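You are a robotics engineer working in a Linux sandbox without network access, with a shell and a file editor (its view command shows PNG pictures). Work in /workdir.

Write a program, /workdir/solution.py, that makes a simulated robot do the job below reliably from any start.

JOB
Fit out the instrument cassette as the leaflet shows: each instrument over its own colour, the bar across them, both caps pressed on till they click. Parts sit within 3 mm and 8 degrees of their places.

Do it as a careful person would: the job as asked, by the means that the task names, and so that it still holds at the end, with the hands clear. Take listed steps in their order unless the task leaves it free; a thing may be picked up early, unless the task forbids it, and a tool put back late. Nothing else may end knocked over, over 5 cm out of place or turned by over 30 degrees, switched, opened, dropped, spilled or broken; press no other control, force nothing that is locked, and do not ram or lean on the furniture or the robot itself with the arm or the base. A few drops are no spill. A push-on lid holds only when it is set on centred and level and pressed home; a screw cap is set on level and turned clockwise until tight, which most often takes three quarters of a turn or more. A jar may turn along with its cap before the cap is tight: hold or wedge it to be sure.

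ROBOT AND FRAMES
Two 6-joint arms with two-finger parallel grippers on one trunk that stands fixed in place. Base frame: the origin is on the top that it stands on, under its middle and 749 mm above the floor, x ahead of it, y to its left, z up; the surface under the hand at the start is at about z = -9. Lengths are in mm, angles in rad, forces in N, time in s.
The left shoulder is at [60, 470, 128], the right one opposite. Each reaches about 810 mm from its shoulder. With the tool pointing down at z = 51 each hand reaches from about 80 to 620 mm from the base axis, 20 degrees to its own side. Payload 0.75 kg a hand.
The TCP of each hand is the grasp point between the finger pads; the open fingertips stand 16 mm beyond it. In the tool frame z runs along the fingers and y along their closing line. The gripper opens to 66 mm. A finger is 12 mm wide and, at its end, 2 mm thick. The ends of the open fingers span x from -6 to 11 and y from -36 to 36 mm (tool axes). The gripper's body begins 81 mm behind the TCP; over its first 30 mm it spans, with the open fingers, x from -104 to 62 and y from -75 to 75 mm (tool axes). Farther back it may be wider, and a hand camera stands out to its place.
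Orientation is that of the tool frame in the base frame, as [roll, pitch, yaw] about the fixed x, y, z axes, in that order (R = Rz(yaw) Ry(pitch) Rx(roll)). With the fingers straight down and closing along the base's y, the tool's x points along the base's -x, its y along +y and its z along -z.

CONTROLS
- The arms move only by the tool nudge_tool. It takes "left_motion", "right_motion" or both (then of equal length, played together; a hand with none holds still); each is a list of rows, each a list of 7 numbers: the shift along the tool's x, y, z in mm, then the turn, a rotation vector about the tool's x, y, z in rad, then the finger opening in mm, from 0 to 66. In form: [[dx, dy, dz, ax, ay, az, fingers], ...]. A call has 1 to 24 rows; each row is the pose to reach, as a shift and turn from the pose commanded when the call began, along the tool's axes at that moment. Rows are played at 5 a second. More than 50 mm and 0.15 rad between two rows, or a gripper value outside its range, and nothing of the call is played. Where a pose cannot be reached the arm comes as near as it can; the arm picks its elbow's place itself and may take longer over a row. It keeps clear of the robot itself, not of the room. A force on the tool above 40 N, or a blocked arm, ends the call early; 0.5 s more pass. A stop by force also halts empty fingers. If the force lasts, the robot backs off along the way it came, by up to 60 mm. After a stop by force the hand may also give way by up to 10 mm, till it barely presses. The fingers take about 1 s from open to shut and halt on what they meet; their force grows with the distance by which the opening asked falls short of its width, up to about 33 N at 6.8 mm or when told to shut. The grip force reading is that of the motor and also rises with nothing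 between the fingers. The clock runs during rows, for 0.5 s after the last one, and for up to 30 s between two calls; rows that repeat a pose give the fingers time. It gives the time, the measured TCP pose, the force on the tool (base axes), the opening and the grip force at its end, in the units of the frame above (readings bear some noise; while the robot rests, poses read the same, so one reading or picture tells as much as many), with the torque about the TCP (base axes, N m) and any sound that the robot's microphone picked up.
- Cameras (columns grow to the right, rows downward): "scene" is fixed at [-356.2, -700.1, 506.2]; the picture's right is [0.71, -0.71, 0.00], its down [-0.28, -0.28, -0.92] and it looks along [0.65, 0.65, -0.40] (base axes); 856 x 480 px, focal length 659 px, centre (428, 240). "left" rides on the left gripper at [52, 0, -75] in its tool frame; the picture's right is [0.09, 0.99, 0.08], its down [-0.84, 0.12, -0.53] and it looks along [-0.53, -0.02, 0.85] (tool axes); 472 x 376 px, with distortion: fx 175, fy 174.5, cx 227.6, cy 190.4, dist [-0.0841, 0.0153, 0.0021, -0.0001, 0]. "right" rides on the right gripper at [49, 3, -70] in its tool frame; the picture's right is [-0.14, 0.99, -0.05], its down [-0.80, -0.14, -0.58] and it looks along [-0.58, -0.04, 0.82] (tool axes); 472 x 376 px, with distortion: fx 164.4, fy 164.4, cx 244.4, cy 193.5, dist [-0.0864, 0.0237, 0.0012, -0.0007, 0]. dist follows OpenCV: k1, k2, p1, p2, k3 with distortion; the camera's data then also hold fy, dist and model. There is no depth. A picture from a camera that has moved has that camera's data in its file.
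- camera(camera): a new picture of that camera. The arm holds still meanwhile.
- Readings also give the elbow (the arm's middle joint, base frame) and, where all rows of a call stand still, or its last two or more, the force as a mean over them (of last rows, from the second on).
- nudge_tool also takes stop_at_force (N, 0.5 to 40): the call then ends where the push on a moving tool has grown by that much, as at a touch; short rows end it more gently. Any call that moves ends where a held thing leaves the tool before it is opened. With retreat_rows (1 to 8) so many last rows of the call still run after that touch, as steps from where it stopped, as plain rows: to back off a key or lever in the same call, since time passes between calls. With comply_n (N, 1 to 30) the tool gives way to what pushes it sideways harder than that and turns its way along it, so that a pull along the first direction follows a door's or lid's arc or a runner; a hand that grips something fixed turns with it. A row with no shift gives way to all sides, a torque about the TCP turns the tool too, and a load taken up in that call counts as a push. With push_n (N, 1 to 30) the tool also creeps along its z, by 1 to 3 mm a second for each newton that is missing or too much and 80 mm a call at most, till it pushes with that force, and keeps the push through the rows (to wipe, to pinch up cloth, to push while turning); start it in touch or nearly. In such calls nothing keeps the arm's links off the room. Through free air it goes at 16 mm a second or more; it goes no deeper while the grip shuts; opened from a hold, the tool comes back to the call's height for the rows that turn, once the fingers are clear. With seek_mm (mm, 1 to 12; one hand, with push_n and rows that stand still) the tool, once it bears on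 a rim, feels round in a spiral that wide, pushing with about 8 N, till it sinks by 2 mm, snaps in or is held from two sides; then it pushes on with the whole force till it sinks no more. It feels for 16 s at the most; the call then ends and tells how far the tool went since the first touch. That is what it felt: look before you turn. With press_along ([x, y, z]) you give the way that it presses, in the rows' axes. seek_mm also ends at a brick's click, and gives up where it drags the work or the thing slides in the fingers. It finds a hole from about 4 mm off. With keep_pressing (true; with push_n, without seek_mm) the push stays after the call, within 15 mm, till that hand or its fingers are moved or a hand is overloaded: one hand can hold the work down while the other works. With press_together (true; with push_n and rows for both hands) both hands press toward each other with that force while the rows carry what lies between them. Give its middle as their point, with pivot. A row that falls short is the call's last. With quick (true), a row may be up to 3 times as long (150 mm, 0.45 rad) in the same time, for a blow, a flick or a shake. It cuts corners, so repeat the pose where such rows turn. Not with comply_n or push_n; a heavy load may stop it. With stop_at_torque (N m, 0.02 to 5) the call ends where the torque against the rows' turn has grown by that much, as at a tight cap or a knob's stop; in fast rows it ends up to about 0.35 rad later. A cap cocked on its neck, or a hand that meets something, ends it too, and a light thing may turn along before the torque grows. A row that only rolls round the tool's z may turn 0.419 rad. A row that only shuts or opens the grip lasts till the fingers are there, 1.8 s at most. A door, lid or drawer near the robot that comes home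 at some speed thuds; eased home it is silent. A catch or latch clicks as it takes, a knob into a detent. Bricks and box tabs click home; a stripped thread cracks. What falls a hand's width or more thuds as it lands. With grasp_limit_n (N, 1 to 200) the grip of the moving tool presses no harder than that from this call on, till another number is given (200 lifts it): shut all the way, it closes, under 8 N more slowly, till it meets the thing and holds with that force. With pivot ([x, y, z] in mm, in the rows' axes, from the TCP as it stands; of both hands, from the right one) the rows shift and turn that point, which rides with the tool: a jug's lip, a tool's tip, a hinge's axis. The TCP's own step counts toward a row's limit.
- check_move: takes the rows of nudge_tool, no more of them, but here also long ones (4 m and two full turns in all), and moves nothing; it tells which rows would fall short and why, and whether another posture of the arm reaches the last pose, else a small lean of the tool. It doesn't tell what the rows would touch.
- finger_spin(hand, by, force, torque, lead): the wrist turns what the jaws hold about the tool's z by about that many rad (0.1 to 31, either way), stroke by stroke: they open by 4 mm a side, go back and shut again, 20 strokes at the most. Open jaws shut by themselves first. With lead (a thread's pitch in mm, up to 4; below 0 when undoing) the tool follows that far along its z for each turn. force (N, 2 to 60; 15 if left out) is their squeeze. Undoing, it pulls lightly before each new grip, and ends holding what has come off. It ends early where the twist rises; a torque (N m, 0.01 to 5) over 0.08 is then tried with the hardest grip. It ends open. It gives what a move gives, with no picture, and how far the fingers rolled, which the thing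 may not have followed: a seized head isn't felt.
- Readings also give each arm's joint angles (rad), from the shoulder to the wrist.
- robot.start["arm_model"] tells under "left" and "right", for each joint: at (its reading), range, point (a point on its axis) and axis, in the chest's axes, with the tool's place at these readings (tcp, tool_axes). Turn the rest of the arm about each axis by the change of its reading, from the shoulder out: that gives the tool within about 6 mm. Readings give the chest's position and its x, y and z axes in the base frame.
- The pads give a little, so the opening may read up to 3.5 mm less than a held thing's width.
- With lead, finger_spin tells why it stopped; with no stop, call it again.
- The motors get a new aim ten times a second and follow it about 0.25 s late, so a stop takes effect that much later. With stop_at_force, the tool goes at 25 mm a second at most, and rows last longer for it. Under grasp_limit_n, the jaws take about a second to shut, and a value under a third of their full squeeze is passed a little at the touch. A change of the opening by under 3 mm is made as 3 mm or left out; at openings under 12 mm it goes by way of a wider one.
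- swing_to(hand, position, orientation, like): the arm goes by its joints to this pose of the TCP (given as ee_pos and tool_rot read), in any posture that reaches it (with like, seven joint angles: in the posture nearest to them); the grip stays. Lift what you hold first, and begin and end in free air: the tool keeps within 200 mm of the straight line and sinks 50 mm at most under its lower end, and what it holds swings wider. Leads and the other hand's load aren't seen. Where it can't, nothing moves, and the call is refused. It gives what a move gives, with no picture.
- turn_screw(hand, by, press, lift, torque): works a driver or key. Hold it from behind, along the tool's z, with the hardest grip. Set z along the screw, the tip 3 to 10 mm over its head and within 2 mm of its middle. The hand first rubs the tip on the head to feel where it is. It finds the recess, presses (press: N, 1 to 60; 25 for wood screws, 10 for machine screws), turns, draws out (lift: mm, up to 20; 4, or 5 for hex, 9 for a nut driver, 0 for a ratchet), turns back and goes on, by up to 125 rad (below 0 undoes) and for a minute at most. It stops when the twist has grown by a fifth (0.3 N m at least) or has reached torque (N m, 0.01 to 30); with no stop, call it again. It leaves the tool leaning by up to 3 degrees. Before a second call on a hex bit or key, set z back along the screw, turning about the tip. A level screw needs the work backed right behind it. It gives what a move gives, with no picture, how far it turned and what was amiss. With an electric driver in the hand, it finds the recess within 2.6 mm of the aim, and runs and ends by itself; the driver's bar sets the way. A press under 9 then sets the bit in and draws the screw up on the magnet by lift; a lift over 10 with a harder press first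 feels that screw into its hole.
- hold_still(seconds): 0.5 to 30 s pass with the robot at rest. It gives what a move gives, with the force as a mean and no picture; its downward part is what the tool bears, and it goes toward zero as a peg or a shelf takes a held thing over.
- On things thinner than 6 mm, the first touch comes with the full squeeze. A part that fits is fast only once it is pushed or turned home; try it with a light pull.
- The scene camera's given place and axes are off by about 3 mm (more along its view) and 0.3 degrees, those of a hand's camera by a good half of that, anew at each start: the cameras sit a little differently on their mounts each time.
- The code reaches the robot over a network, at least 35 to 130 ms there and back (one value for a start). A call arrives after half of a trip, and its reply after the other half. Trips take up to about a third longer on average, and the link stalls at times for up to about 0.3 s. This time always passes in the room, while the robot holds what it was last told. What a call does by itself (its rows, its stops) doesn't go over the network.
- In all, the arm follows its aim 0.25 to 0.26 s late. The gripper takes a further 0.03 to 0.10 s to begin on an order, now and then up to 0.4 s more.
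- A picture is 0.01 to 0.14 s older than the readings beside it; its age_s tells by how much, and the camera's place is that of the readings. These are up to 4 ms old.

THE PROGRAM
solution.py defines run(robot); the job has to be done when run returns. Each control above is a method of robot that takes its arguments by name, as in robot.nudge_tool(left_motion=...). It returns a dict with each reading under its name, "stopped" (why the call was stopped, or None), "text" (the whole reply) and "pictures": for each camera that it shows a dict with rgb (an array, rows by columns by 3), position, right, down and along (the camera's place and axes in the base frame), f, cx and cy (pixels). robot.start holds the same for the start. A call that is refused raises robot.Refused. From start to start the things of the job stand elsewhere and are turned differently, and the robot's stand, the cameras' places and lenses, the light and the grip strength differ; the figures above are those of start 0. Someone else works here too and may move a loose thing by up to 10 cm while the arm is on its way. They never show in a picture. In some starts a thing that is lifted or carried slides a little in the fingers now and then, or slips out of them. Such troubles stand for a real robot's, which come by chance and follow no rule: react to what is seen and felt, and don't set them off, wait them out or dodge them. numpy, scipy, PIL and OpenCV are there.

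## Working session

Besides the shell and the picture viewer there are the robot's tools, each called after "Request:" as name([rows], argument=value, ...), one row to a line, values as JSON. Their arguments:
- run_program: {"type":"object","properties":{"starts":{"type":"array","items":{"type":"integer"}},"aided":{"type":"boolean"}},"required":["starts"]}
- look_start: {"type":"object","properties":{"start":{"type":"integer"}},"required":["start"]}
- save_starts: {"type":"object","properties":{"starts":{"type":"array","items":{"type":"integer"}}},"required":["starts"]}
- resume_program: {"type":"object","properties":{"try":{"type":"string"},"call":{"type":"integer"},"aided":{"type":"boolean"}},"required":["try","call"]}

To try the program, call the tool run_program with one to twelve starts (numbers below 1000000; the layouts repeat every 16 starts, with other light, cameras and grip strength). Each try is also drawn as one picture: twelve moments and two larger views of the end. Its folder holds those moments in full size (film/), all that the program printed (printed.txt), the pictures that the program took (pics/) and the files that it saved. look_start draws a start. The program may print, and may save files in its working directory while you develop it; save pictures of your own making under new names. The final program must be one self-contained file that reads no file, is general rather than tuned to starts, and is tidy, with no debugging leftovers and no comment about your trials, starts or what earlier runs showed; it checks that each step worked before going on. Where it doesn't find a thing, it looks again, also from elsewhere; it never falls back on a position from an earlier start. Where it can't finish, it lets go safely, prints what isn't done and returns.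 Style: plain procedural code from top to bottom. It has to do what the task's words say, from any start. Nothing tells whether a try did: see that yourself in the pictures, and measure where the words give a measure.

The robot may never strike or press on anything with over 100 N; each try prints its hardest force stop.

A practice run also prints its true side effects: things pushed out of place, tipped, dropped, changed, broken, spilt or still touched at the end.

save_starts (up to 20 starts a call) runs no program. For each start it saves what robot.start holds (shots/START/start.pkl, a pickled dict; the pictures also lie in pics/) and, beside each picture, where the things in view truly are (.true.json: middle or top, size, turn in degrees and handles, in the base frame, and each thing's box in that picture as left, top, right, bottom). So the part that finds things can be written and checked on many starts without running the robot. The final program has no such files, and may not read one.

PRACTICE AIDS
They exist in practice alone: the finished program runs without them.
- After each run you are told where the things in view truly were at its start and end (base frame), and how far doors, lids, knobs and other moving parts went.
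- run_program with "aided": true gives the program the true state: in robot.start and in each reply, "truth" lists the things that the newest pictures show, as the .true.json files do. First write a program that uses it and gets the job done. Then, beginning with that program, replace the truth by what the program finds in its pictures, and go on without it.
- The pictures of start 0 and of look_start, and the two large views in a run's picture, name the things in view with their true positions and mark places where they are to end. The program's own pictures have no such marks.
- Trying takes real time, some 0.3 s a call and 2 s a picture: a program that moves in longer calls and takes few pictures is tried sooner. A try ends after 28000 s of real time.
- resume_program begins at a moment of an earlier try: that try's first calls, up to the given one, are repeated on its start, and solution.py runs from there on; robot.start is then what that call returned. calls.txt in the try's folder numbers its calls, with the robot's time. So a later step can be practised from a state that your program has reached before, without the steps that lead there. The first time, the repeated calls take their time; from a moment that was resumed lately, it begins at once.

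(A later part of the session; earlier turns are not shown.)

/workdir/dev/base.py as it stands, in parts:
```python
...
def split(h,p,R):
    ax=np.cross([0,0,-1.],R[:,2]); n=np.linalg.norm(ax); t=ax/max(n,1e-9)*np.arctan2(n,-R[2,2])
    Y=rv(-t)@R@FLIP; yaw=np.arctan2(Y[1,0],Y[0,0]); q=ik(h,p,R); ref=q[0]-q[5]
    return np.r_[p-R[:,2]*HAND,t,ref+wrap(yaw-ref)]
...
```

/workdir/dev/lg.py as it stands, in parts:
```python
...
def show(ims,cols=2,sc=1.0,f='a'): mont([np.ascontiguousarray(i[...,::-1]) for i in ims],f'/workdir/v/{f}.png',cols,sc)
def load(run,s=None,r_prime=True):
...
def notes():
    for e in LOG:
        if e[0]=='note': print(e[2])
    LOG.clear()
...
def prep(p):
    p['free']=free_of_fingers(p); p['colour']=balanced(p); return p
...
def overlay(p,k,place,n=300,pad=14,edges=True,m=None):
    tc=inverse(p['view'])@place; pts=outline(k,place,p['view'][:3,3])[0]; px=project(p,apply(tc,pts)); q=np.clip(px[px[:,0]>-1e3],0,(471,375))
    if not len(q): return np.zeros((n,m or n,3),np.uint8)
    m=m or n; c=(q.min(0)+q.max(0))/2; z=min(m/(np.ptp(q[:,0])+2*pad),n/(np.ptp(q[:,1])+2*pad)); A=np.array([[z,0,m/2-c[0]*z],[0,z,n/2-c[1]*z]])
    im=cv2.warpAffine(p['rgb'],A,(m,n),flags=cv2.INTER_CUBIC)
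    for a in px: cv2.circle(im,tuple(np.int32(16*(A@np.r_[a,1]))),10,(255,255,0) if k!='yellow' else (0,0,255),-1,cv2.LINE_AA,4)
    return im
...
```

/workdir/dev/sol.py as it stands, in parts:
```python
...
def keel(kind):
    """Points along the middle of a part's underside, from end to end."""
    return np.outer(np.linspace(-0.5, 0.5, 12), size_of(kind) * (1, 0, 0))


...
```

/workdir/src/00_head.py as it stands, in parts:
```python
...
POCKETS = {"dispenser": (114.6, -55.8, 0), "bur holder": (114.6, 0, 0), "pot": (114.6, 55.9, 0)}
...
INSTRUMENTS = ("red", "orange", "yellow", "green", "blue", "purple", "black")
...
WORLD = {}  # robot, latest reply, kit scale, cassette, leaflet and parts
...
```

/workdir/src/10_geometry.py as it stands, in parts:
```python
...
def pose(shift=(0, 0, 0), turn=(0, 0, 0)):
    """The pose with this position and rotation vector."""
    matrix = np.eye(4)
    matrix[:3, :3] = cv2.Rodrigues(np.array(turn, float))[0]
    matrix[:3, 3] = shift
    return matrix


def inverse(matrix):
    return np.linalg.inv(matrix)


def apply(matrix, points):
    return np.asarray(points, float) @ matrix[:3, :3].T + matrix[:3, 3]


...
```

View /workdir/v/a.png

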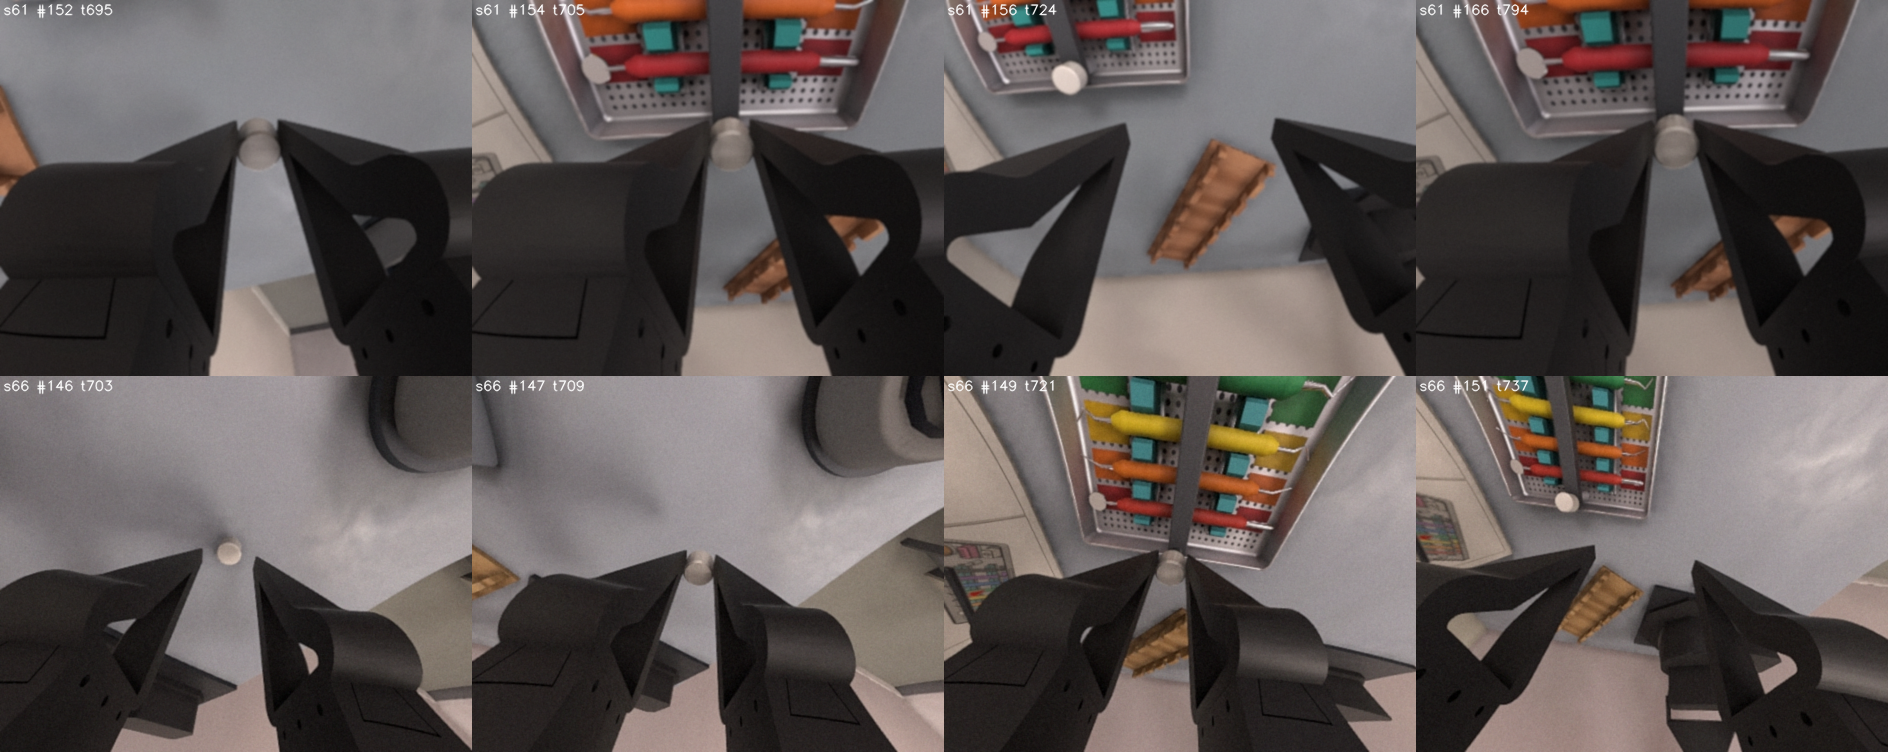

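```bash
cd /workdir/dev && awk '$1>=646 && $1<=715' ../runs/034_start71/notes.txt | grep -v -E "travel|refused|settle" | cut -c1-130; cat > q9.py <<'E'
import glob,re,numpy as np,collections
for d in sorted(glob.glob('/workdir/runs/0[23]*')):
    if int(d.split('/')[-1][:3])<25 or int(d.split('/')[-1][:3])==32: continue
    try: T=open(d+'/notes.txt').read()
    except: continue
    for B in T.split('==== ')[1:]:
        k=B.split('\n')[0]; Ls=B.split('\n'); n=0; hops=0
        for i,l in enumerate(Ls):
            w=l.replace('[',' ').replace(']',' ').split()
            if len(w)>2 and w[1]=='hop': hops+=1
            if len(w)>2 and w[1]=='held':
                v=np.array(w[3:],float); n+=1
                if hops<2 and 'changed' in Ls[i+1] and (n>1 or abs(v[:3]).max()>2.2 or abs(v[4])>70): print(d.split('/')[-1],k,'n%d hops%d'%(n,hops),w[2],' '.join('%.1f'%x for x in v[:3]),' '.join('%.0f'%x for x in v[3:6]),*w[9:])
E
python3 q9.py
```

```text
646 over 141 [-0.12 -0.6  -0.14] 0.72
646 plan right 2.59 [-46.25   0.    20.62] [ 0.45  0.   -0.89] [-0.89  0.   -0.45]
650 near 142 [-1.36  0.43 -0.01] 0.67
654 grip 14.8 15.74 [-0.5   0.71 -0.2 ]
656 held 143 [ 1.69 -0.   -0.35 -4.95 -8.64 10.34] 0.72 0.85
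656 changed
661 held 144 [ 0.42  0.2  -1.75  4.46  9.28 -0.98] 0.74 0.81
661 no cassette 144
662 held 145 [ 0.64  0.12 -1.84 17.11  7.74 -9.31] 0.75 0.76
662 no cassette 145
664 held 146 [-0.12  0.13 -1.21  2.88  8.06 -1.27] 0.76 0.77
664 cassette 146 (array([0, 0]), array([-28., -15.]), 35) [np.int64(20)] [ 0.03 -0.17  0.49] [ 2.69  1.98 -1.98]
666 held 147 [ 0.14  0.14 -2.11  2.64 13.05 -2.07] 0.75 0.75
666 no cassette 147
668 hop 0 [0. 0.] [-0.65 -1.14 19.76 -0.66 -1.07 21.28] [ 7.   7.9 13.7]
672 hop 1 [0.26 0.44] [ 2.74  0.85 21.03  2.72  0.2  23.27] [11.3 16.  15.4]
674 held 148 [  0.41   0.18  -0.98 -12.05   7.21   0.4 ] 0.73 0.75
674 no cassette 148
677 hop 2 [-0.83  0.23] [-1.28 -0.67 19.11 -1.28 -1.14 19.84] [ 2.9  2.9 10.7]
681 hop 3 [-0.32  0.59] [ 0.8   0.77 20.52  0.79  0.9  21.93] [ 9.3 10.8 16.2]
683 held 149 [ -0.06   0.27  -2.65 -25.59   9.45   4.94] 0.65 0.77
683 no cassette 149
686 hop 4 [-1.13  0.17] [-2.19 -0.39 13.78 -2.2  -1.03 12.02] [3.8 6.2 5.2]
687 held 150 [  0.92  -0.19  -1.48 -48.69  -3.23  16.49] 0.36 0.53
687 changed
687 cassette 150 (array([0, 0]), array([-13.,  -3.]), 32) [np.int64(20)] [-1.58  1.07 -0.47] [ 0.16  0.86 -0.03]
687 down [-3.91 -0.15  1.72 -3.91  0.16  1.49] [ 8.8 10.4 13.3]
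695 check 152 [ 1.01 -0.52  1.39 -4.06 11.02 -3.22] 0.57
695 ==== cap
706 over 153 [ 0.22  0.01 -0.  ] 0.96
706 plan left 0.42 [-2.34 -1.35 19.62] [ 0.15  0.08 -0.99] [0.85 0.49 0.17]
709 near 154 [-0.03  0.22 -0.01] 0.84
713 grip 19.2 19.96 [ 1.28 -0.15 -0.04]
715 held 155 [-2.45 -0.02  4.48 -6.07 66.77 -0.  ] 0.63 0.84
715 changed
025_start13 comb n4 hops1 49 1.1 0.5 -1.4 -15 14 4 0.64 0.81
025_start13 orange n4 hops1 65 0.3 0.1 0.7 0 7 3 0.58 0.71
025_start15 comb n4 hops1 49 -1.0 -0.4 0.7 42 -0 20 0.57 0.79
025_start15 yellow n3 hops0 72 -0.2 0.4 0.4 0 -14 -3 0.48 0.61
025_start15 black n1 hops0 150 -0.1 -0.0 -3.9 -0 46 -6 0.6 0.78
025_start16 cap n2 hops0 147 -0.6 -0.4 0.7 22 130 0 0.32 0.51
025_start16 cap n3 hops0 148 -0.5 0.3 0.7 -16 -5 0 0.58 0.72
025_start16 cap n2 hops0 152 0.0 0.1 0.8 -5 -7 0 0.74 0.91
025_start18 comb n4 hops1 49 1.2 0.5 -2.8 3 24 0 0.62 0.76
025_start18 comb n4 hops1 66 1.3 0.9 -3.8 -21 30 15 0.58 0.75
025_start18 yellow n2 hops0 105 0.0 0.2 0.9 0 17 3 0.53 0.73
025_start18 dispenser n2 hops0 146 -0.6 0.1 0.2 -20 37 20 0.74 0.86
025_start18 bar n4 hops0 171 0.8 0.1 -2.3 -0 9 8 0.58 0.71
025_start18 cap n1 hops0 181 -1.8 -0.2 3.6 -13 61 0 0.75 0.87
025_start18 cap n1 hops0 186 -2.2 -0.1 3.4 -4 7 -0 0.69 0.79
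025_start19 comb n4 hops1 41 -0.8 -0.2 1.7 39 12 17 0.66 0.79
025_start19 purple n1 hops0 94 0.7 -0.6 -2.5 -0 32 -7 0.66 0.78
025_start19 dispenser n2 hops0 111 0.2 -0.2 -0.6 -2 -5 38 0.64 0.78
025_start19 bur holder n1 hops0 117 -1.2 -0.3 2.4 0 39 5 0.62 0.67
025_start19 bar n4 hops1 134 -1.0 0.0 -2.5 -79 12 25 0.44 0.57
025_start19 cap n2 hops0 140 -1.4 -0.1 1.2 74 11 -0 0.59 0.79
025_start20 comb n4 hops1 49 -0.4 0.7 -0.7 -49 17 5 0.6 0.81
025_start20 blue n4 hops1 89 0.4 -0.0 0.5 0 8 -1 0.29 0.43
025_start20 black n2 hops0 103 0.0 0.0 0.8 -0 18 -0 0.59 0.78
025_start20 dispenser n2 hops0 111 -0.1 -0.1 -0.4 -22 -40 36 0.56 0.7
025_start20 cap n1 hops0 139 -1.6 0.3 3.2 30 -18 0 0.4 0.63
025_start20 cap n3 hops0 141 -1.1 -0.0 1.1 -31 105 0 0.42 0.6
025_start20 cap n1 hops0 144 -1.5 0.2 2.4 -8 -71 -0 0.6 0.68
025_start20 cap n2 hops0 145 1.0 0.1 -0.6 5 10 0 0.53 0.85
025_start22 comb n4 hops1 41 -0.8 -0.5 0.7 16 9 5 0.68 0.87
025_start22 comb n4 hops1 56 -0.6 -0.5 0.1 13 20 2 0.58 0.81
025_start22 cap n3 hops0 148 -0.8 0.2 1.4 2 119 0 0.53 0.66
025_start22 cap n1 hops0 151 -0.7 0.0 3.4 3 7 -0 0.55 0.57
025_start22 cap n2 hops0 152 1.3 -0.0 -2.1 8 -34 -0 0.7 0.85
025_start25 comb n4 hops1 49 0.7 0.6 -2.0 1 27 3 0.62 0.82
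025_start25 orange n1 hops0 64 -0.1 -0.2 -2.9 -0 31 -5 0.68 0.81
025_start25 orange n4 hops1 67 -0.6 0.1 1.6 0 6 3 0.63 0.78
025_start25 yellow n1 hops0 73 0.1 0.1 -2.2 -0 30 1 0.67 0.75
025_start26 orange n2 hops0 63 0.1 0.1 0.4 -0 31 -1 0.63 0.82
025_start26 cap n1 hops0 140 -1.5 0.3 2.6 -13 73 -0 0.52 0.66
025_start27 comb n4 hops1 49 -1.6 -0.4 0.1 33 12 15 0.56 0.71
025_start27 cap n1 hops0 149 -0.9 0.3 2.4 4 -35 0 0.84 0.83
025_start27 cap n2 hops0 150 -0.0 -0.1 1.3 -36 51 -0 0.71 0.94
025_start28 cap n2 hops0 211 -0.6 0.2 0.9 -8 129 -0 0.54 0.71
025_start30 dispenser n2 hops0 112 -0.3 0.1 -0.1 -13 1 41 0.62 0.76
025_start30 cap n1 hops0 145 -1.8 -0.2 3.4 29 69 0 0.64 0.71
026_start13 comb n4 hops1 41 -0.8 -0.3 -0.1 32 7 14 0.64 0.8
026_start13 comb n4 hops1 49 0.9 0.4 -1.4 -12 14 3 0.68 0.84
026_start13 cap n1 hops0 141 -1.1 0.0 2.9 2 -17 -0 0.67 0.71
026_start13 cap n3 hops0 143 -0.8 0.1 1.4 4 99 0 0.63 0.75
026_start13 cap n2 hops0 149 -0.4 0.1 2.9 -6 -8 -0 0.14 0.63
026_start13 cap n3 hops0 150 -0.5 0.1 1.0 -20 -3 0 0.72 0.84
026_start15 black n4 hops1 106 -0.0 -0.0 -2.6 0 -42 -5 0.3 0.43
026_start15 cap n1 hops0 152 -2.3 0.5 3.8 -30 87 -0 0.36 0.69
026_start17 yellow n4 hops1 74 -0.0 -0.2 1.6 -0 -10 -2 0.57 0.71
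026_start17 dispenser n2 hops0 112 1.0 -0.2 -1.0 -9 -59 11 0.54 0.67
026_start17 dispenser n3 hops0 113 -0.3 -0.4 0.1 11 49 20 0.58 0.78
026_start17 cap n1 hops0 142 -3.0 0.1 4.4 -17 -114 -0 0.52 0.67
026_start17 cap n2 hops0 143 -0.8 0.0 -0.0 -52 114 -0 0.4 0.53
026_start17 cap n3 hops0 144 -0.1 0.0 0.3 35 67 0 0.58 0.75
026_start27 comb n4 hops1 49 -1.2 -0.3 0.3 11 10 7 0.56 0.72
026_start27 dispenser n3 hops0 113 -0.4 -0.6 1.0 22 54 6 0.66 0.82
026_start27 cap n1 hops0 150 -1.7 0.1 2.8 4 76 -0 0.67 0.65
026_start27 cap n2 hops0 151 -0.3 -0.3 -0.1 -4 -5 0 0.65 0.77
026_start27 cap n2 hops0 156 -0.1 0.2 1.2 -73 9 -0 0.65 0.81
029_start17 cap n1 hops0 16 -0.0 -0.3 5.2 153 -5 0 0.28 0.57
029_start17 cap n2 hops0 17 -0.1 -0.6 0.7 -24 -43 -0 0.39 0.55
031_start17 cap n3 hops0 11 -0.1 0.1 0.8 11 -78 -0 0.36 0.49
033_start34 orange n1 hops0 62 -0.3 -0.4 -4.3 0 66 -4 0.52 0.76
033_start34 yellow n4 hops1 73 -0.2 0.4 -0.3 0 7 -5 0.32 0.47
033_start34 green n1 hops0 78 0.0 -0.4 -2.3 -0 22 -1 0.73 0.85
033_start34 blue n1 hops0 86 0.4 -0.4 -2.4 -0 31 -3 0.68 0.87
033_start34 purple n1 hops0 94 0.0 -0.4 -2.4 -0 34 -7 0.74 0.89
033_start34 black n4 hops1 105 -0.5 0.1 -2.4 -0 -23 -0 0.31 0.57
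033_start36 yellow n2 hops0 72 0.1 0.2 1.3 -0 3 -3 0.51 0.71
033_start36 dispenser n3 hops0 113 -0.1 -0.4 0.8 -7 10 28 0.6 0.78
033_start36 bur holder n2 hops0 119 0.2 0.0 1.6 -8 34 1 0.45 0.73
033_start36 cap n1 hops0 152 -0.5 0.2 2.5 -12 6 -0 0.48 0.58
033_start36 cap n2 hops0 153 0.7 0.0 -1.1 -6 -40 -0 0.75 0.89
033_start37 yellow n4 hops1 74 -0.2 0.3 -0.7 0 -8 -2 0.56 0.68
033_start37 black n4 hops1 106 -0.3 0.3 -3.0 0 -14 -9 0.4 0.56
033_start37 bur holder n1 hops0 118 -1.2 -0.2 2.3 2 34 5 0.75 0.77
033_start37 pot n2 hops0 133 1.1 -0.2 0.9 29 62 -0 0.37 0.74
033_start37 bar n4 hops1 149 -1.7 -0.6 -2.6 -30 8 16 0.31 0.51
033_start37 cap n1 hops0 154 -1.2 0.1 2.2 3 -32 -0 0.64 0.6
033_start37 cap n2 hops0 155 -1.7 -0.3 0.3 9 80 0 0.45 0.75
033_start37 cap n1 hops0 159 -1.7 -0.3 2.7 52 -4 -0 0.74 0.8
033_start37 cap n2 hops0 160 -0.9 0.1 0.6 -60 106 -0 0.55 0.79
033_start39 comb n1 hops0 38 -0.7 0.1 2.6 -13 23 -3 0.79 0.93
033_start39 comb n2 hops0 62 -1.7 -0.0 0.0 1 191 -18 0.43 0.83
033_start39 yellow n2 hops0 95 -0.1 0.5 0.2 0 -3 -1 0.6 0.73
033_start39 black n4 hops1 129 -0.4 -0.2 -1.6 -0 -32 8 0.34 0.53
033_start39 cap n1 hops0 167 -2.3 0.3 3.8 23 55 0 0.66 0.8
033_start39 cap n2 hops0 168 0.3 -0.1 -1.5 -18 69 0 0.56 0.69
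033_start39 cap n2 hops0 173 -0.7 0.1 -0.1 -16 -34 -0 0.72 0.89
033_start40 comb n4 hops1 48 -0.3 -0.6 0.6 5 0 6 0.62 0.83
033_start40 comb n3 hops0 55 0.2 -0.3 -0.1 2 8 3 0.65 0.78
033_start40 cap n1 hops0 223 -1.4 -0.1 3.4 -20 77 -0 0.45 0.89
033_start40 cap n3 hops0 225 0.9 0.1 -1.1 17 -114 0 0.72 0.87
033_start40 cap n1 hops0 230 -0.1 -0.3 2.2 75 -3 -0 0.41 0.7
033_start40 cap n2 hops0 231 0.2 -0.2 0.1 -23 -29 -0 0.7 0.82
033_start42 comb n4 hops1 49 0.8 0.7 -2.0 -15 21 6 0.64 0.77
033_start42 bur holder n2 hops0 119 -0.9 -0.2 4.5 12 20 3 0.31 0.76
033_start42 bur holder n3 hops0 120 -0.3 -0.1 -0.7 19 3 10 0.55 0.76
033_start42 cap n1 hops0 140 -1.1 0.1 2.4 49 60 0 0.47 0.84
033_start42 cap n2 hops0 146 -1.1 0.2 2.7 6 -10 -0 0.6 0.75
033_start44 green n4 hops1 96 -0.1 0.4 -0.1 0 -6 -10 0.29 0.44
033_start44 bur holder n2 hops0 133 0.6 0.1 0.8 9 32 0 0.52 0.71
033_start44 cap n1 hops0 161 -1.2 0.5 2.6 41 31 0 0.57 0.63
033_start44 cap n3 hops0 163 0.1 -0.1 -0.1 -21 -65 0 0.71 0.84
033_start46 yellow n4 hops1 74 0.1 0.3 -0.6 0 18 -5 0.49 0.67
033_start46 purple n1 hops0 95 0.6 -0.1 -2.5 -0 28 -1 0.74 0.88
033_start46 cap n1 hops0 140 -1.4 0.3 2.8 -8 69 -0 0.61 0.74
033_start46 cap n3 hops0 142 -0.4 0.3 1.4 -1 31 -0 0.67 0.82
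033_start46 cap n1 hops0 145 -0.6 0.2 2.5 26 1 0 0.83 0.91
033_start48 comb n4 hops1 49 1.1 0.3 -2.4 -16 23 8 0.73 0.87
033_start48 cap n2 hops0 143 0.1 -0.3 -1.0 -11 145 0 0.43 0.63
033_start48 cap n1 hops0 147 -2.3 0.3 3.2 8 -77 0 0.75 0.84
033_start48 cap n2 hops0 148 1.0 -0.2 -1.2 -2 48 0 0.61 0.74
033_start51 blue n1 hops0 86 0.1 -0.4 -2.2 -0 27 2 0.54 0.89
033_start51 bur holder n2 hops0 119 -0.0 -0.1 1.8 -3 44 -1 0.47 0.71
033_start51 cap n1 hops0 140 -1.7 -0.3 2.7 -33 89 0 0.6 0.71
033_start51 cap n1 hops0 145 -1.8 0.2 0.9 -65 -113 0 0.56 0.59
033_start51 cap n2 hops0 146 1.4 0.2 -1.3 13 -30 0 0.32 0.74
033_start57 orange n1 hops0 62 0.1 -0.1 -2.9 -0 40 -2 0.86 0.87
033_start57 bur holder n1 hops0 117 -1.1 -0.4 2.2 0 38 8 0.73 0.74
033_start57 cap n2 hops0 140 0.6 -0.3 0.0 6 -94 -0 0.59 0.81
033_start65 yellow n3 hops0 72 0.1 -0.4 1.3 -0 -17 3 0.68 0.81
033_start65 bur holder n3 hops0 119 -0.2 -0.4 -0.3 9 7 7 0.44 0.58
033_start65 bar n4 hops1 134 -0.7 -0.5 -1.3 -13 11 8 0.4 0.57
033_start65 cap n1 hops0 139 0.2 -0.3 2.4 -7 -9 -0 0.47 0.68
033_start65 cap n2 hops0 140 0.6 -0.0 -0.2 27 -24 0 0.68 0.84
034_start54 purple n1 hops0 105 0.5 -0.8 -2.2 -0 27 -3 0.62 0.86
034_start54 black n4 hops1 116 -0.2 -0.1 -4.7 -0 18 -10 0.3 0.47
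034_start54 bar n2 hops0 143 -0.1 -0.1 1.4 10 -1 -4 0.66 0.79
034_start54 cap n2 hops0 151 -0.2 -0.4 0.1 62 82 -0 0.51 0.72
034_start59 comb n4 hops1 41 -0.8 0.2 1.3 -19 1 -11 0.7 0.83
034_start59 black n4 hops1 106 -0.3 -0.0 -1.6 -0 -15 3 0.37 0.51
034_start59 bar n2 hops0 142 -0.6 0.2 -3.5 13 14 -3 0.6 0.72
034_start59 bar n4 hops1 144 -1.5 0.0 -2.8 -55 12 20 0.5 0.69
034_start61 comb n4 hops1 43 -1.1 -0.6 0.5 38 5 16 0.71 0.85
034_start61 cap n1 hops0 152 -3.3 0.1 3.9 -4 65 0 0.12 0.65
034_start61 cap n1 hops0 164 -0.1 -0.0 1.4 -1 83 0 0.48 0.47
034_start61 cap n1 hops0 171 -1.4 -0.1 3.1 12 24 -0 0.32 0.5
034_start61 cap n2 hops0 172 1.2 -0.2 -1.1 16 23 -0 0.35 0.52
034_start63 comb n4 hops1 41 -0.2 0.7 -1.2 -43 21 0 0.67 0.83
034_start63 blue n2 hops0 87 0.1 -0.0 1.9 -0 -2 -2 0.58 0.76
034_start63 purple n2 hops0 96 0.1 -0.1 1.5 -0 7 -1 0.61 0.81
034_start63 dispenser n2 hops0 112 0.7 0.1 1.1 -10 61 16 0.61 0.78
034_start63 bur holder n1 hops0 118 -1.5 -0.1 2.5 3 31 -5 0.75 0.75
034_start63 pot n1 hops0 125 -0.1 -0.0 4.1 1 8 0 0.15 0.77
034_start63 cap n1 hops0 140 -2.5 0.1 3.2 -9 75 -0 0.36 0.81
034_start63 cap n1 hops0 145 -2.3 0.2 3.1 -3 80 0 0.46 0.88
034_start66 black n4 hops1 113 -0.3 0.3 -2.8 0 -3 -6 0.44 0.6
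034_start66 cap n1 hops0 147 -1.5 0.1 2.2 -13 89 0 0.65 0.81
034_start66 cap n1 hops0 159 -0.3 0.1 1.3 -4 74 -0 0.65 0.65
034_start66 cap n1 hops0 164 -2.0 -0.1 3.2 13 22 0 0.68 0.82
034_start69 comb n2 hops0 39 -1.1 0.1 1.2 -2 -32 4 0.75 0.9
034_start69 comb n4 hops1 41 -0.5 -0.1 -0.5 30 -0 19 0.66 0.8
034_start69 dispenser n2 hops0 111 0.5 0.2 1.4 -3 37 0 0.49 0.73
034_start69 cap n1 hops0 139 -3.3 -0.1 3.0 11 68 0 0.35 0.75
034_start69 cap n1 hops0 144 -2.1 0.2 3.3 -9 -13 -0 0.58 0.55
034_start69 cap n2 hops0 145 -0.9 0.0 1.9 -1 113 -0 0.55 0.81
034_start70 comb n4 hops1 41 -0.3 -0.6 -0.2 15 -9 4 0.71 0.88
034_start70 comb n4 hops1 49 -0.5 -0.5 -0.1 14 18 2 0.74 0.88
034_start70 purple n2 hops0 95 0.1 0.0 1.0 -0 9 3 0.68 0.81
034_start70 pot n1 hops0 124 0.9 0.1 9.8 19 46 -0 0.12 0.69
034_start70 pot n2 hops0 125 -0.1 -0.2 1.4 -6 -21 0 0.44 0.62
034_start70 cap n1 hops0 151 -1.4 -0.3 2.1 -13 73 0 0.58 0.64
034_start71 cap n1 hops0 155 -2.5 -0.0 4.5 -6 67 -0 0.63 0.84
034_start71 cap n1 hops0 160 -2.1 0.1 2.8 -10 78 -0 0.35 0.69
034_start71 cap n2 hops0 161 0.8 -0.1 0.9 -23 -5 -0 0.17 0.77
034_start72 orange n3 hops0 65 -0.3 -0.5 0.5 -0 -8 0 0.6 0.76
034_start72 purple n3 hops0 98 -0.2 0.5 0.0 0 -10 -1 0.46 0.62
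034_start72 dispenser n3 hops0 114 -0.4 -0.6 1.1 24 16 16 0.63 0.8
034_start72 bur holder n2 hops0 121 -0.0 -0.2 1.2 12 25 8 0.49 0.7
034_start72 bar n4 hops1 137 -0.2 -0.3 -4.1 6 21 4 0.43 0.59
034_start72 cap n1 hops0 153 -1.1 0.3 3.7 -11 55 -0 0.57 0.81
034_start72 cap n1 hops0 158 -1.2 0.1 3.5 32 1 0 0.6 0.53
034_start79 comb n2 hops0 39 -0.1 0.1 1.7 0 40 4 0.74 0.87
034_start79 yellow n2 hops0 71 0.1 0.3 1.1 0 1 1 0.58 0.73
034_start79 dispenser n2 hops0 111 1.1 0.2 -0.6 -27 5 0 0.62 0.74
034_start79 cap n1 hops0 139 -2.2 0.2 3.4 -12 76 -0 0.57 0.8
034_start79 cap n2 hops0 152 0.2 -0.3 -1.0 11 -5 -0 0.64 0.8
```

```bash
cd /workdir/dev && cat > r1.py <<'E'
from lg import *
D=[]
for d in sorted(glob.glob('/workdir/runs/03[34]*')):
    r=int(d.split('/')[-1][:3]); s=d.split('start')[1]; L,P=load(r,s); cur=None
    for i,e in enumerate(L):
        if e[0]=='note':
            w=e[2].replace('[',' ').replace(']',' ').split()
            if w[0]=='grip': cur=dict(name='%d:%s'%(r,s),scale=WORLD['scale'],pics=[],hops=[],down=[],held=[]); D.append(cur)
            if w[0]=='held': x=np.array(w[2:8],float)/(1,1,1,1000,1000,1000); ch=L[i+1][0]=='note'
            if w[0]=='hop': cur['hops'].append((np.array(w[4:10],float),cur['held'][-1]))
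            if w[0]=='down': cur['down'].append((np.array(w[1:7],float),cur['held'][-1]))
        if e[0]=='fit' and e[4]=='held':
            p=P[e[1]]; h=inverse(p['tool'])@e[3]; cur['held'].append(h); cur['kind']=e[2]
            if not cur['pics']:
                f=pose((0,0,14)); cur['first']=f@inverse(pose(x[:3],x[3:]))@inverse(f)@h if ch else h
            if len(cur['pics'])<4: p=prep(dict(p,truth=None,hops=len(cur['hops']))); p['colour']=p['colour'].astype(np.float16); del p['free']; cur['pics'].append(p)
D=[d for d in D if d['down']]
for k in ('cap','bar','comb','inst','acc'): pickle.dump([d for d in D if k==('inst' if d['kind'] in INSTRUMENTS else 'acc' if d['kind'] in POCKETS else d['kind'])],open('/tmp/held_%s.pkl'%k,'wb'))
E
python3 r1.py; cat > r2.py <<'E'
from lg import *
def un(p):
    f=np.pad(np.ones((370,466),np.float32),3); f[int(p['cy']+0.6*p['fy']):]=0; return dict(p,free=f,colour=np.float32(p['colour']))
def err(d,h):
    m,hl=d['down'][-1]; ends=keel(d['kind'])[[0,-1]]; return apply(inverse(hl)@h,ends)-ends+m.reshape(2,3)
def get(k): return pickle.load(open('/tmp/held_%s.pkl'%k,'rb'))
if __name__=='__main__':
  for k in ('cap','bar','comb','inst','acc'):
    D=get(k); E=[]
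    for d in D:
        WORLD['scale']=d['scale']; E.append([np.r_[err(d,h).mean(0),np.diff(err(d,h),axis=0)[0,1:]] for h in (d['first'],d['held'][0],d['hops'][0][1])])
    E=np.array(E); print(k,len(D))
    for j,n in enumerate(('pick','first','used')): print('  ',n,np.median(E[:,j],0),'sd',E[:,j].std(0),'max',abs(E[:,j]).max(0))
  ims=[]
  for d in get('cap')[::4][:12]: WORLD['scale']=d['scale']; p=d['pics'][0]; ims.append(overlay(p,'cap',p['tool']@d['first'],260,8))
  show(ims,6)
E
python3 r2.py
```

```text
cap 44
   pick [-0.42 -0.04  5.26 -0.03  0.14] sd [0.87 0.9  2.14 0.14 1.14] max [2.27 3.2  7.28 0.49 2.95]
   first [ 0.15  0.18  2.49 -0.03  0.  ] sd [0.69 0.6  1.91 0.09 0.79] max [1.81 1.91 4.37 0.29 2.86]
   used [ 0.21  0.2   2.28 -0.03  0.  ] sd [0.59 0.51 1.66 0.06 0.06] max [1.52 1.91 4.52 0.14 0.13]
bar 22
   pick [-0.1  -0.2   0.72  0.02 -0.33] sd [0.85 0.28 1.88 1.5  9.89] max [ 2.88  0.69  9.29  5.65 46.49]
   first [ 0.47  0.06  0.53  0.28 -0.03] sd [1.19 0.38 1.79 1.75 9.76] max [ 3.53  0.99  8.54  7.37 46.58]
   used [ 0.47  0.06  0.48  0.28 -0.03] sd [1.13 0.41 2.32 1.6  9.12] max [ 3.53  0.99 11.19  6.54 43.49]
comb 44
   pick [ 0.11  0.01 -0.02  0.18  0.21] sd [0.61 0.36 0.75 0.83 2.14] max [1.23 0.78 2.18 2.2  6.5 ]
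   first [ 0.18 -0.07 -0.15 -0.05  0.22] sd [0.49 0.41 0.83 0.48 1.63] max [1.12 0.99 2.14 1.26 6.55]
   used [ 0.13 -0.07 -0.15 -0.09  0.22] sd [0.49 0.41 0.71 0.46 0.93] max [1.12 0.99 1.87 1.26 4.07]
inst 154
   pick [ 0.36 -0.66 -0.3  -0.14  1.36] sd [0.65 0.53 0.5  0.37 1.68] max [2.06 1.47 1.76 1.27 7.56]
   first [ 0.3  -0.69  0.8  -0.07  0.19] sd [0.55 0.48 0.62 0.25 0.37] max [1.41 1.76 2.93 0.71 1.71]
   used [ 0.3  -0.72  0.77 -0.08  0.19] sd [0.55 0.48 0.57 0.25 0.3 ] max [1.41 1.76 2.92 0.71 1.55]
acc 66
   pick [-0.06  0.02  0.28  0.03  0.75] sd [0.66 0.42 1.66 0.19 0.89] max [ 1.58  1.21 11.34  0.6   2.68]
   first [-0.07  0.06  0.02  0.   -0.01] sd [0.66 0.44 1.08 0.15 0.44] max [1.82 1.15 4.17 0.73 1.62]
   used [-0.06  0.04 -0.12 -0.01 -0.03] sd [0.54 0.42 0.85 0.07 0.08] max [1.69 1.16 2.05 0.18 0.21]
```

View /workdir/v/a.png

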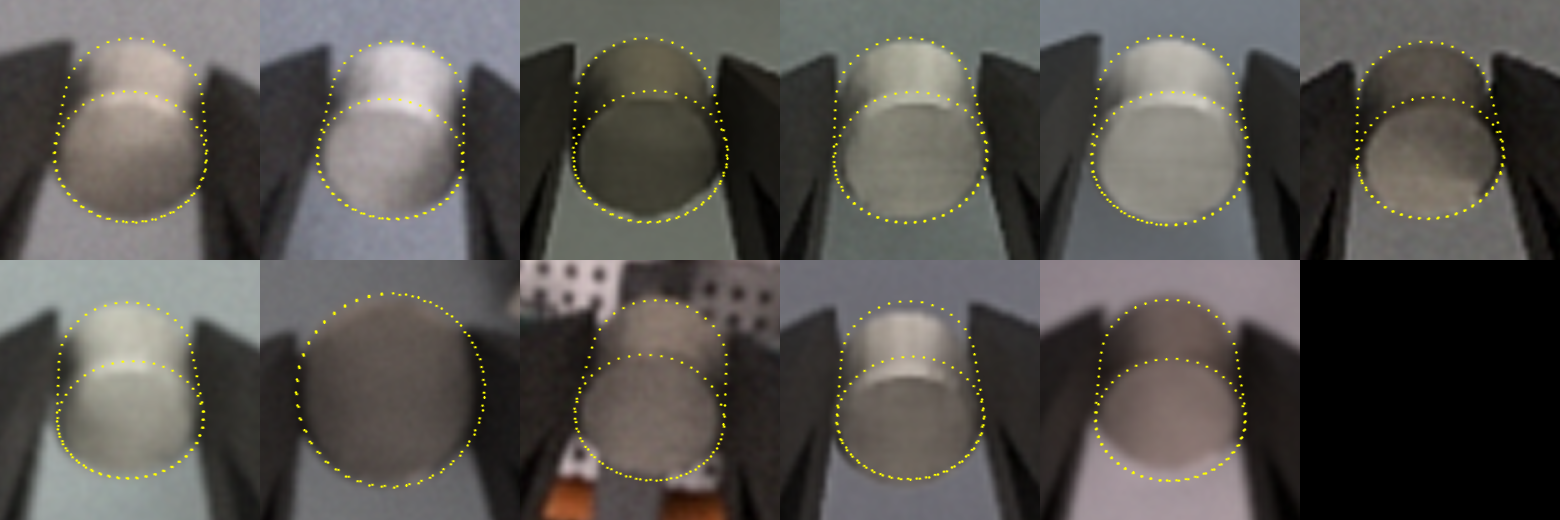

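```bash
cd /workdir && ls src dev | head -100 && wc -l src/*.py && cat src/70_handle.py
```

```text
dev:
a1.py
a10.py
a11.py
a12.py
a13.py
a2.py
a3.py
a4.py
a5.py
a6.py
a7.py
a8.py
a9.py
b1.py
b2.py
b3.py
b4.py
bar.pkl
bars.pkl
base.py
c0.py
c1.py
c2.py
c3.py
c3b.py
c4.py
c5.py
c6.py
c7.py
c8.py
c9.py
cal.pkl
cal2.pkl
cal3.pkl
cam.py
chk.pkl
d1.py
d2.py
d3.py
d4.py
d5.py
d6.py
droptest.txt
e1.py
e2.py
e3.py
e4.py
e5.py
ed.py
f1.py
f2.py
f3.py
f4.py
f5.py
f6.py
f7.py
f8.py
f9.py
fits.py
g1.py
g2.py
g3.py
g4.py
g5.py
g6.py
g7.py
h1.py
h10.py
h11.py
h12.py
h13.py
h14.py
h2.py
h3.py
h4.py
h5.py
h6.py
h7.py
h8.py
h9.py
harness.py
k1.py
k2.py
k3.py
k4.py
k5.py
k6.py
kin.py
lay.py
lg.py
lint.py
lying.pkl
mont.py
mosaic.npy
n.sh
p6.pkl
plot.py
pv.py
q1.py
  104 src/00_head.py
  121 src/10_geometry.py
  124 src/20_motion.py
   96 src/30_camera.py
  199 src/40_cassette.py
  205 src/50_obstacles.py
  138 src/55_outline.py
  208 src/60_parts.py
  195 src/65_plan.py
  129 src/68_look.py
  226 src/70_handle.py
  110 src/90_run.py
 1855 total
# ---------------------------------------------------------------- handling

def measure_held(hand, gain):
    """Measure how the part sits in the fingers, if that raises its support by gain; return the picture."""
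    load, picture = ARMS[hand]["load"], look(hand)
    kind, tool = load["part"]["kind"], picture["tool"]
    unmasked = dict(picture, free=np.pad(np.ones(np.subtract(picture["free"].shape, 6), np.float32), 3))
    unmasked["free"][int(picture["cy"] + 0.6 * picture["fy"]):] = 0
    spread = 1, 0.3, 1, 0.03 * (kind not in INSTRUMENTS), 0.025, 0.015 * (kind not in ROUND)
    place, pads = tool @ load["held"], tool @ pose((0, 0, TCP_TO_TIP - 2))
    before = fit_part([unmasked], kind, place, np.zeros(6), (1,))[1]
    place, support = fit_part([unmasked], kind, place, spread, (3, 1.5, 1), frame=pads)
    note("held", picture["id"], WORLD["edges"][1][:6] * (1, 1, 1, 1000, 1000, 1000), float(before), support)  #DBG
    if support > max(before + gain, 0.4):
        note("changed")  #DBG
        load["held"] = inverse(tool) @ place
    LOG.append(("fit", picture["id"], kind, tool @ load["held"], "held"))  #DBG
    return picture


def hover_over(plan, opening):
    """Bring the fingers just above a part and measure it anew; return how far they have yet to sink."""
    hand, part = plan["hand"], plan["part"]
    kind, pick = part["kind"], part["place"] @ plan["approach"]
    hover = extent(kind, part["place"])[:, 2].max() + 14 - tips_of(pick)[2]
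    travel(hand, raised(pick, hover + 35))
    follow(hand, [raised(pick, hover)], opening)
    picture = look(hand)
    place, support = fit_part([picture], kind, part["place"], freedom(kind, part["place"]))
    note("near", picture["id"], (inverse(part["place"]) @ place)[:3, 3], support)  #DBG
    LOG.append(("fit", picture["id"], kind, place, "near"))  #DBG
    part["tried"].append(plan["grip"])
    if support < 0.35:
        raise Setback(f"the {kind} has moved")
    part["place"] = place
    return hover


def slide(plan):
    """Slide a part along the table as planned, pressing lightly on its top with the shut fingers."""
    hover_over(plan, SLIDE_GAP)
    hand, part = plan["hand"], plan["part"]
    path = [pose(way) @ part["place"] @ plan["approach"] for way in np.linspace((0, 0, 0), plan["way"], 6)]
    set_fingers(hand, 0)
    settle(hand, raised(path[0], 6), 1.8)
    follow(hand, [raised(tool, -3) for tool in path], step=6, free=False)
    part["place"] = pose(plan["way"]) @ part["place"]
    follow(hand, [raised(path[-1], 60)], step=20)


def pick_up(plan):
    """Grip a part as planned and lift it."""
    hand, part, width = plan["hand"], plan["part"], plan["width"]
    hover = hover_over(plan, width + plan["gap"])
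    kind, place, pick = part["kind"], part["place"], part["place"] @ plan["approach"]
    for height, tolerance in ((hover - 12, 2.5), (0, 1.8)):
        if settle(hand, raised(pick, height), tolerance)[2] > 2.5 * tolerance:
            raise Setback(f"the fingers did not get round the {kind}")
    set_fingers(hand, 0)
    note("grip", WORLD["reply"][hand + "_gripper_width"], width, (inverse(pick) @ tool_pose(hand))[:3, 3])  #DBG
    if not holds(hand, width):
        raise Setback(f"the fingers missed the {kind}")

    # The fingers have drawn the part onto their middle and squared it up.
    miss = inverse(tool_pose(hand)) @ pick
    held = pose(miss[:3, 3] * (1, 0, 1), turn_of(miss) * (0, 1, 0)) @ inverse(plan["grip"])
    ARMS[hand]["load"] = {"part": part, "width": width, "held": held, "pick": pick}
    follow(hand, [raised(pick, height) for height in (15, max(CARRY_HEIGHT - place[2, 3], 40))], step=20, free=False)
    measure_held(hand, gain=-0.1)


def let_go(hand, tool):
    """Open the fingers a little and draw them back and up from this pose."""
    ARMS[hand]["load"], back = None, tool @ pose((0, 0, -15))
    opening = min(WORLD["reply"][hand + "_gripper_width"] + 1.5 + RELEASE_GAP, WIDE_OPEN)
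    set_fingers(hand, ARMS[hand]["opening"] or opening)
    follow(hand, [drawn_in(hand, raised(back, height), margin=0.02) for height in (0, 48)], step=20)


def set_down(hand, tool):
    """Lower the held part till the tool has this pose or the fingers near the table, and let go."""
    load = ARMS[hand]["load"]
    fingers = apply(tool, hand_points(round(load["width"] + RELEASE_GAP))[0])
    tool = raised(tool, max(0, 2.5 - fingers[:, 2].min()))
    travel(hand, raised(tool, 60))
    follow(hand, [raised(tool, 10)], step=20, free=False)
    follow(hand, [raised(tool, -2)], step=6, free=False)
    load["part"]["place"] = tool @ load["held"]
    let_go(hand, tool)


def back_off(hand):
    """After a setback, put back what a hand still holds and get it clear of the table."""
    load, tool, width = ARMS[hand]["load"], tool_pose(hand), WORLD["reply"][hand + "_gripper_width"]
    if load and width > 3:
        load["width"] = width + 1
        follow(hand, [drawn_in(hand, raised(tool, max(CARRY_HEIGHT + 15 - tips_of(tool)[2], 5)), margin=0.02)], step=20)
        set_down(hand, load["pick"])
    elif load or tips_of(tool)[2] < CARRY_HEIGHT:
        if load:
            load["part"]["place"] = pose((tool @ load["held"])[:3, 3] * (1, 1, 0))
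        let_go(hand, tool)


def entry_height(kind):
    """How far above its seat a part first meets what guides it there."""
    heights = {"comb": RAIL_TOP, "bar": POST_TOP - BAR_SEAT, "cap": POST_TOP - CAP_SEAT}
    return heights.get(kind, 11 if kind in INSTRUMENTS else RIM_TOP) * WORLD["scale"]


def over_seat(hand, seat, height, offset=(0, 0)):
    """The tool pose that has the held part this high over a seat in the cassette."""
    return WORLD["cassette"] @ seat @ pose((*offset, height)) @ inverse(ARMS[hand]["load"]["held"])


def seat_miss(hand, seat):
    """How far the two ends of the held part are from their places in a seat."""
    load = ARMS[hand]["load"]
    ends = keel(load["part"]["kind"])[[0, -1]]
    return apply(inverse(WORLD["cassette"] @ seat) @ tool_pose(hand) @ load["held"], ends) - ends


def line_up(hand):
    """Measure the held part and the cassette at once; how far the cassette has moved, nan if unseen."""
    before = cassette_box((288, 179, 0))
    seen = track_cassette(measure_held(hand, gain=0.12))
    return length(cassette_box((288, 179, 0)) - before).max() if seen else np.nan


def lower_into(hand, seat):
    """Set the held part down on its seat, again and again with a better aim till it goes in."""
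    kind = ARMS[hand]["load"]["part"]["kind"]
    entry, aim = entry_height(kind), np.zeros(2)
    for attempt in range(12):
        follow(hand, [over_seat(hand, seat, entry + 8, aim)], step=20, free=attempt == 0)
        if attempt % 2 == 0 and line_up(hand) > 10:
            raise Setback("the cassette has moved")
        search = 0.5 * max(attempt - 3, 0) ** 0.5 * np.array([np.cos(2.4 * attempt), np.sin(2.4 * attempt)])
        follow(hand, [over_seat(hand, seat, entry + above, aim + search) for above in (3, -8)], step=6, free=False)
        miss = seat_miss(hand, seat)
        note("hop", attempt, aim + search, miss.ravel(), np.array(WORLD["reply"][hand + "_force"]))  #DBG
        aim = np.clip(aim - 0.4 * (miss.mean(0)[:2] - search), -3, 3)
        if miss[:, 2].mean() > entry - (1.5 if kind == "comb" and attempt > 1 else 3):
            continue
        if kind != "cap":
            follow(hand, [over_seat(hand, seat, -3, aim + search)], step=6, free=False)
        if kind in LONG:
            line_up(hand)
        miss = seat_miss(hand, seat)
        note("down", miss.ravel(), np.array(WORLD["reply"][hand + "_force"]))  #DBG
        if miss[:, 2].max() < 6 and (kind not in INSTRUMENTS or abs(miss[0, 0]) < 1.3):
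            return aim + search
    raise Setback(f"the {kind} does not go into its place")


def press_till_click(hand, clicks):
    """Press straight down, ever harder, till more than so many clicks have been heard."""
    start = tool_pose(hand)
    for depth in range(6, 37, 3):
        follow(hand, [raised(start, -depth)], step=4, free=False)
        sunk = start[2, 3] - tool_pose(hand)[2, 3]
        note("press", depth, (tool_pose(hand) - start)[:3, 3], np.array(WORLD["reply"][hand + "_force"]))  #DBG
        if WORLD["clicks"] > clicks or sunk > 9 or WORLD["reply"][hand + "_force"][2] > 33:
            break
    relax(hand)


def press_on_top(hand, part, tool, clicks):
    """Press a cap that sits loosely on its post home with the tips of the shut fingers."""
    tool = pose(apply(part["place"], size_of("cap") * (0, 0, 1)) - tips_of(tool)) @ tool
    follow(hand, [raised(tool, 30)], 0)
    settle(hand, raised(tool, 10), 1.5)
    follow(hand, [tool], step=6, free=False)
    press_till_click(hand, clicks)
    follow(hand, [raised(tool, 50)], step=20)


def sits(kind, place, seat):
    """Whether a measured pose is that of a seat in the cassette."""
    misses = [inverse(WORLD["cassette"] @ seat) @ copy for copy in turned_copies(kind, place)]
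    miss = max(misses, key=np.trace)
    shift, turn = middle_of(kind, miss) - middle_of(kind, pose()), turn_of(miss) * (1, 1, kind not in ROUND)
    return np.all(abs(shift) < (2.6, 2.6, 3.8 if kind in GREY else 3)) and length(turn) < 0.12


def check_seated(hand, part, tool):
    """See from either side of a tool pose whether a part sits in its seat."""
    kind, pictures = part["kind"], [view_of(part, hand, tool, (0, 90 * side, 0)) for side in (-1, 1)]
    for picture in pictures:
        view = locate_cassette(picture)
        if view is not None:
            picture["view"] = WORLD["cassette"] @ view
        else: note("no cassette", picture["id"])  #DBG
    spread = 3, 3, 4, 0.005 * (kind not in INSTRUMENTS), 0.015, 0.05 * (kind not in ROUND)
    frame, floor = raised(part["place"], 0.8 * size_of(kind)[2]), entry_height(kind) if part["seat"][2, 3] < 1 else -1
    place, support = fit_part(pictures, kind, part["place"], spread, frame=frame, floor=floor)
    LOG.extend(("fit", picture["id"], kind, place, "check") for picture in pictures)  #DBG
    note("check", picture["id"], WORLD["edges"][1][:6] * (1, 1, 1, 1000, 1000, 1000), support)  #DBG
    return support > {"bar": 0.36, "black": 0.43}.get(kind, 0.5) and sits(kind, place, part["seat"])


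def put_in(hand, seat):
    """Carry the held part to its seat in the cassette, set it in, let go and make sure that it sits."""
    part, clicks = ARMS[hand]["load"]["part"], WORLD["clicks"]
    for x, y, z in ((0, 0, 0), (0, 0, 20), (-30, 0, 20), (0, 30 * SIDES[hand], 20)):
        travel(hand, pose((x, y, z)) @ over_seat(hand, seat, CARRY_HEIGHT - seat[2, 3]))
        if line_up(hand) < 5:
            break
    else:
        raise Setback("the cassette is not where it was")
    aim = lower_into(hand, seat)
    if part["kind"] == "cap":
        press_till_click(hand, clicks)
    tool = over_seat(hand, seat, 0, aim)
    part["place"], part["seat"] = WORLD["cassette"] @ seat, seat
    let_go(hand, tool)
    if part["kind"] == "cap" and WORLD["clicks"] > clicks:
        return
    if not check_seated(hand, part, tool):
        raise Setback(f"the {part['kind']} does not sit right")
    if part["kind"] == "cap":
        press_on_top(hand, part, tool, clicks)
        if WORLD["clicks"] == clicks:
            raise Setback("the cap has not clicked")
```

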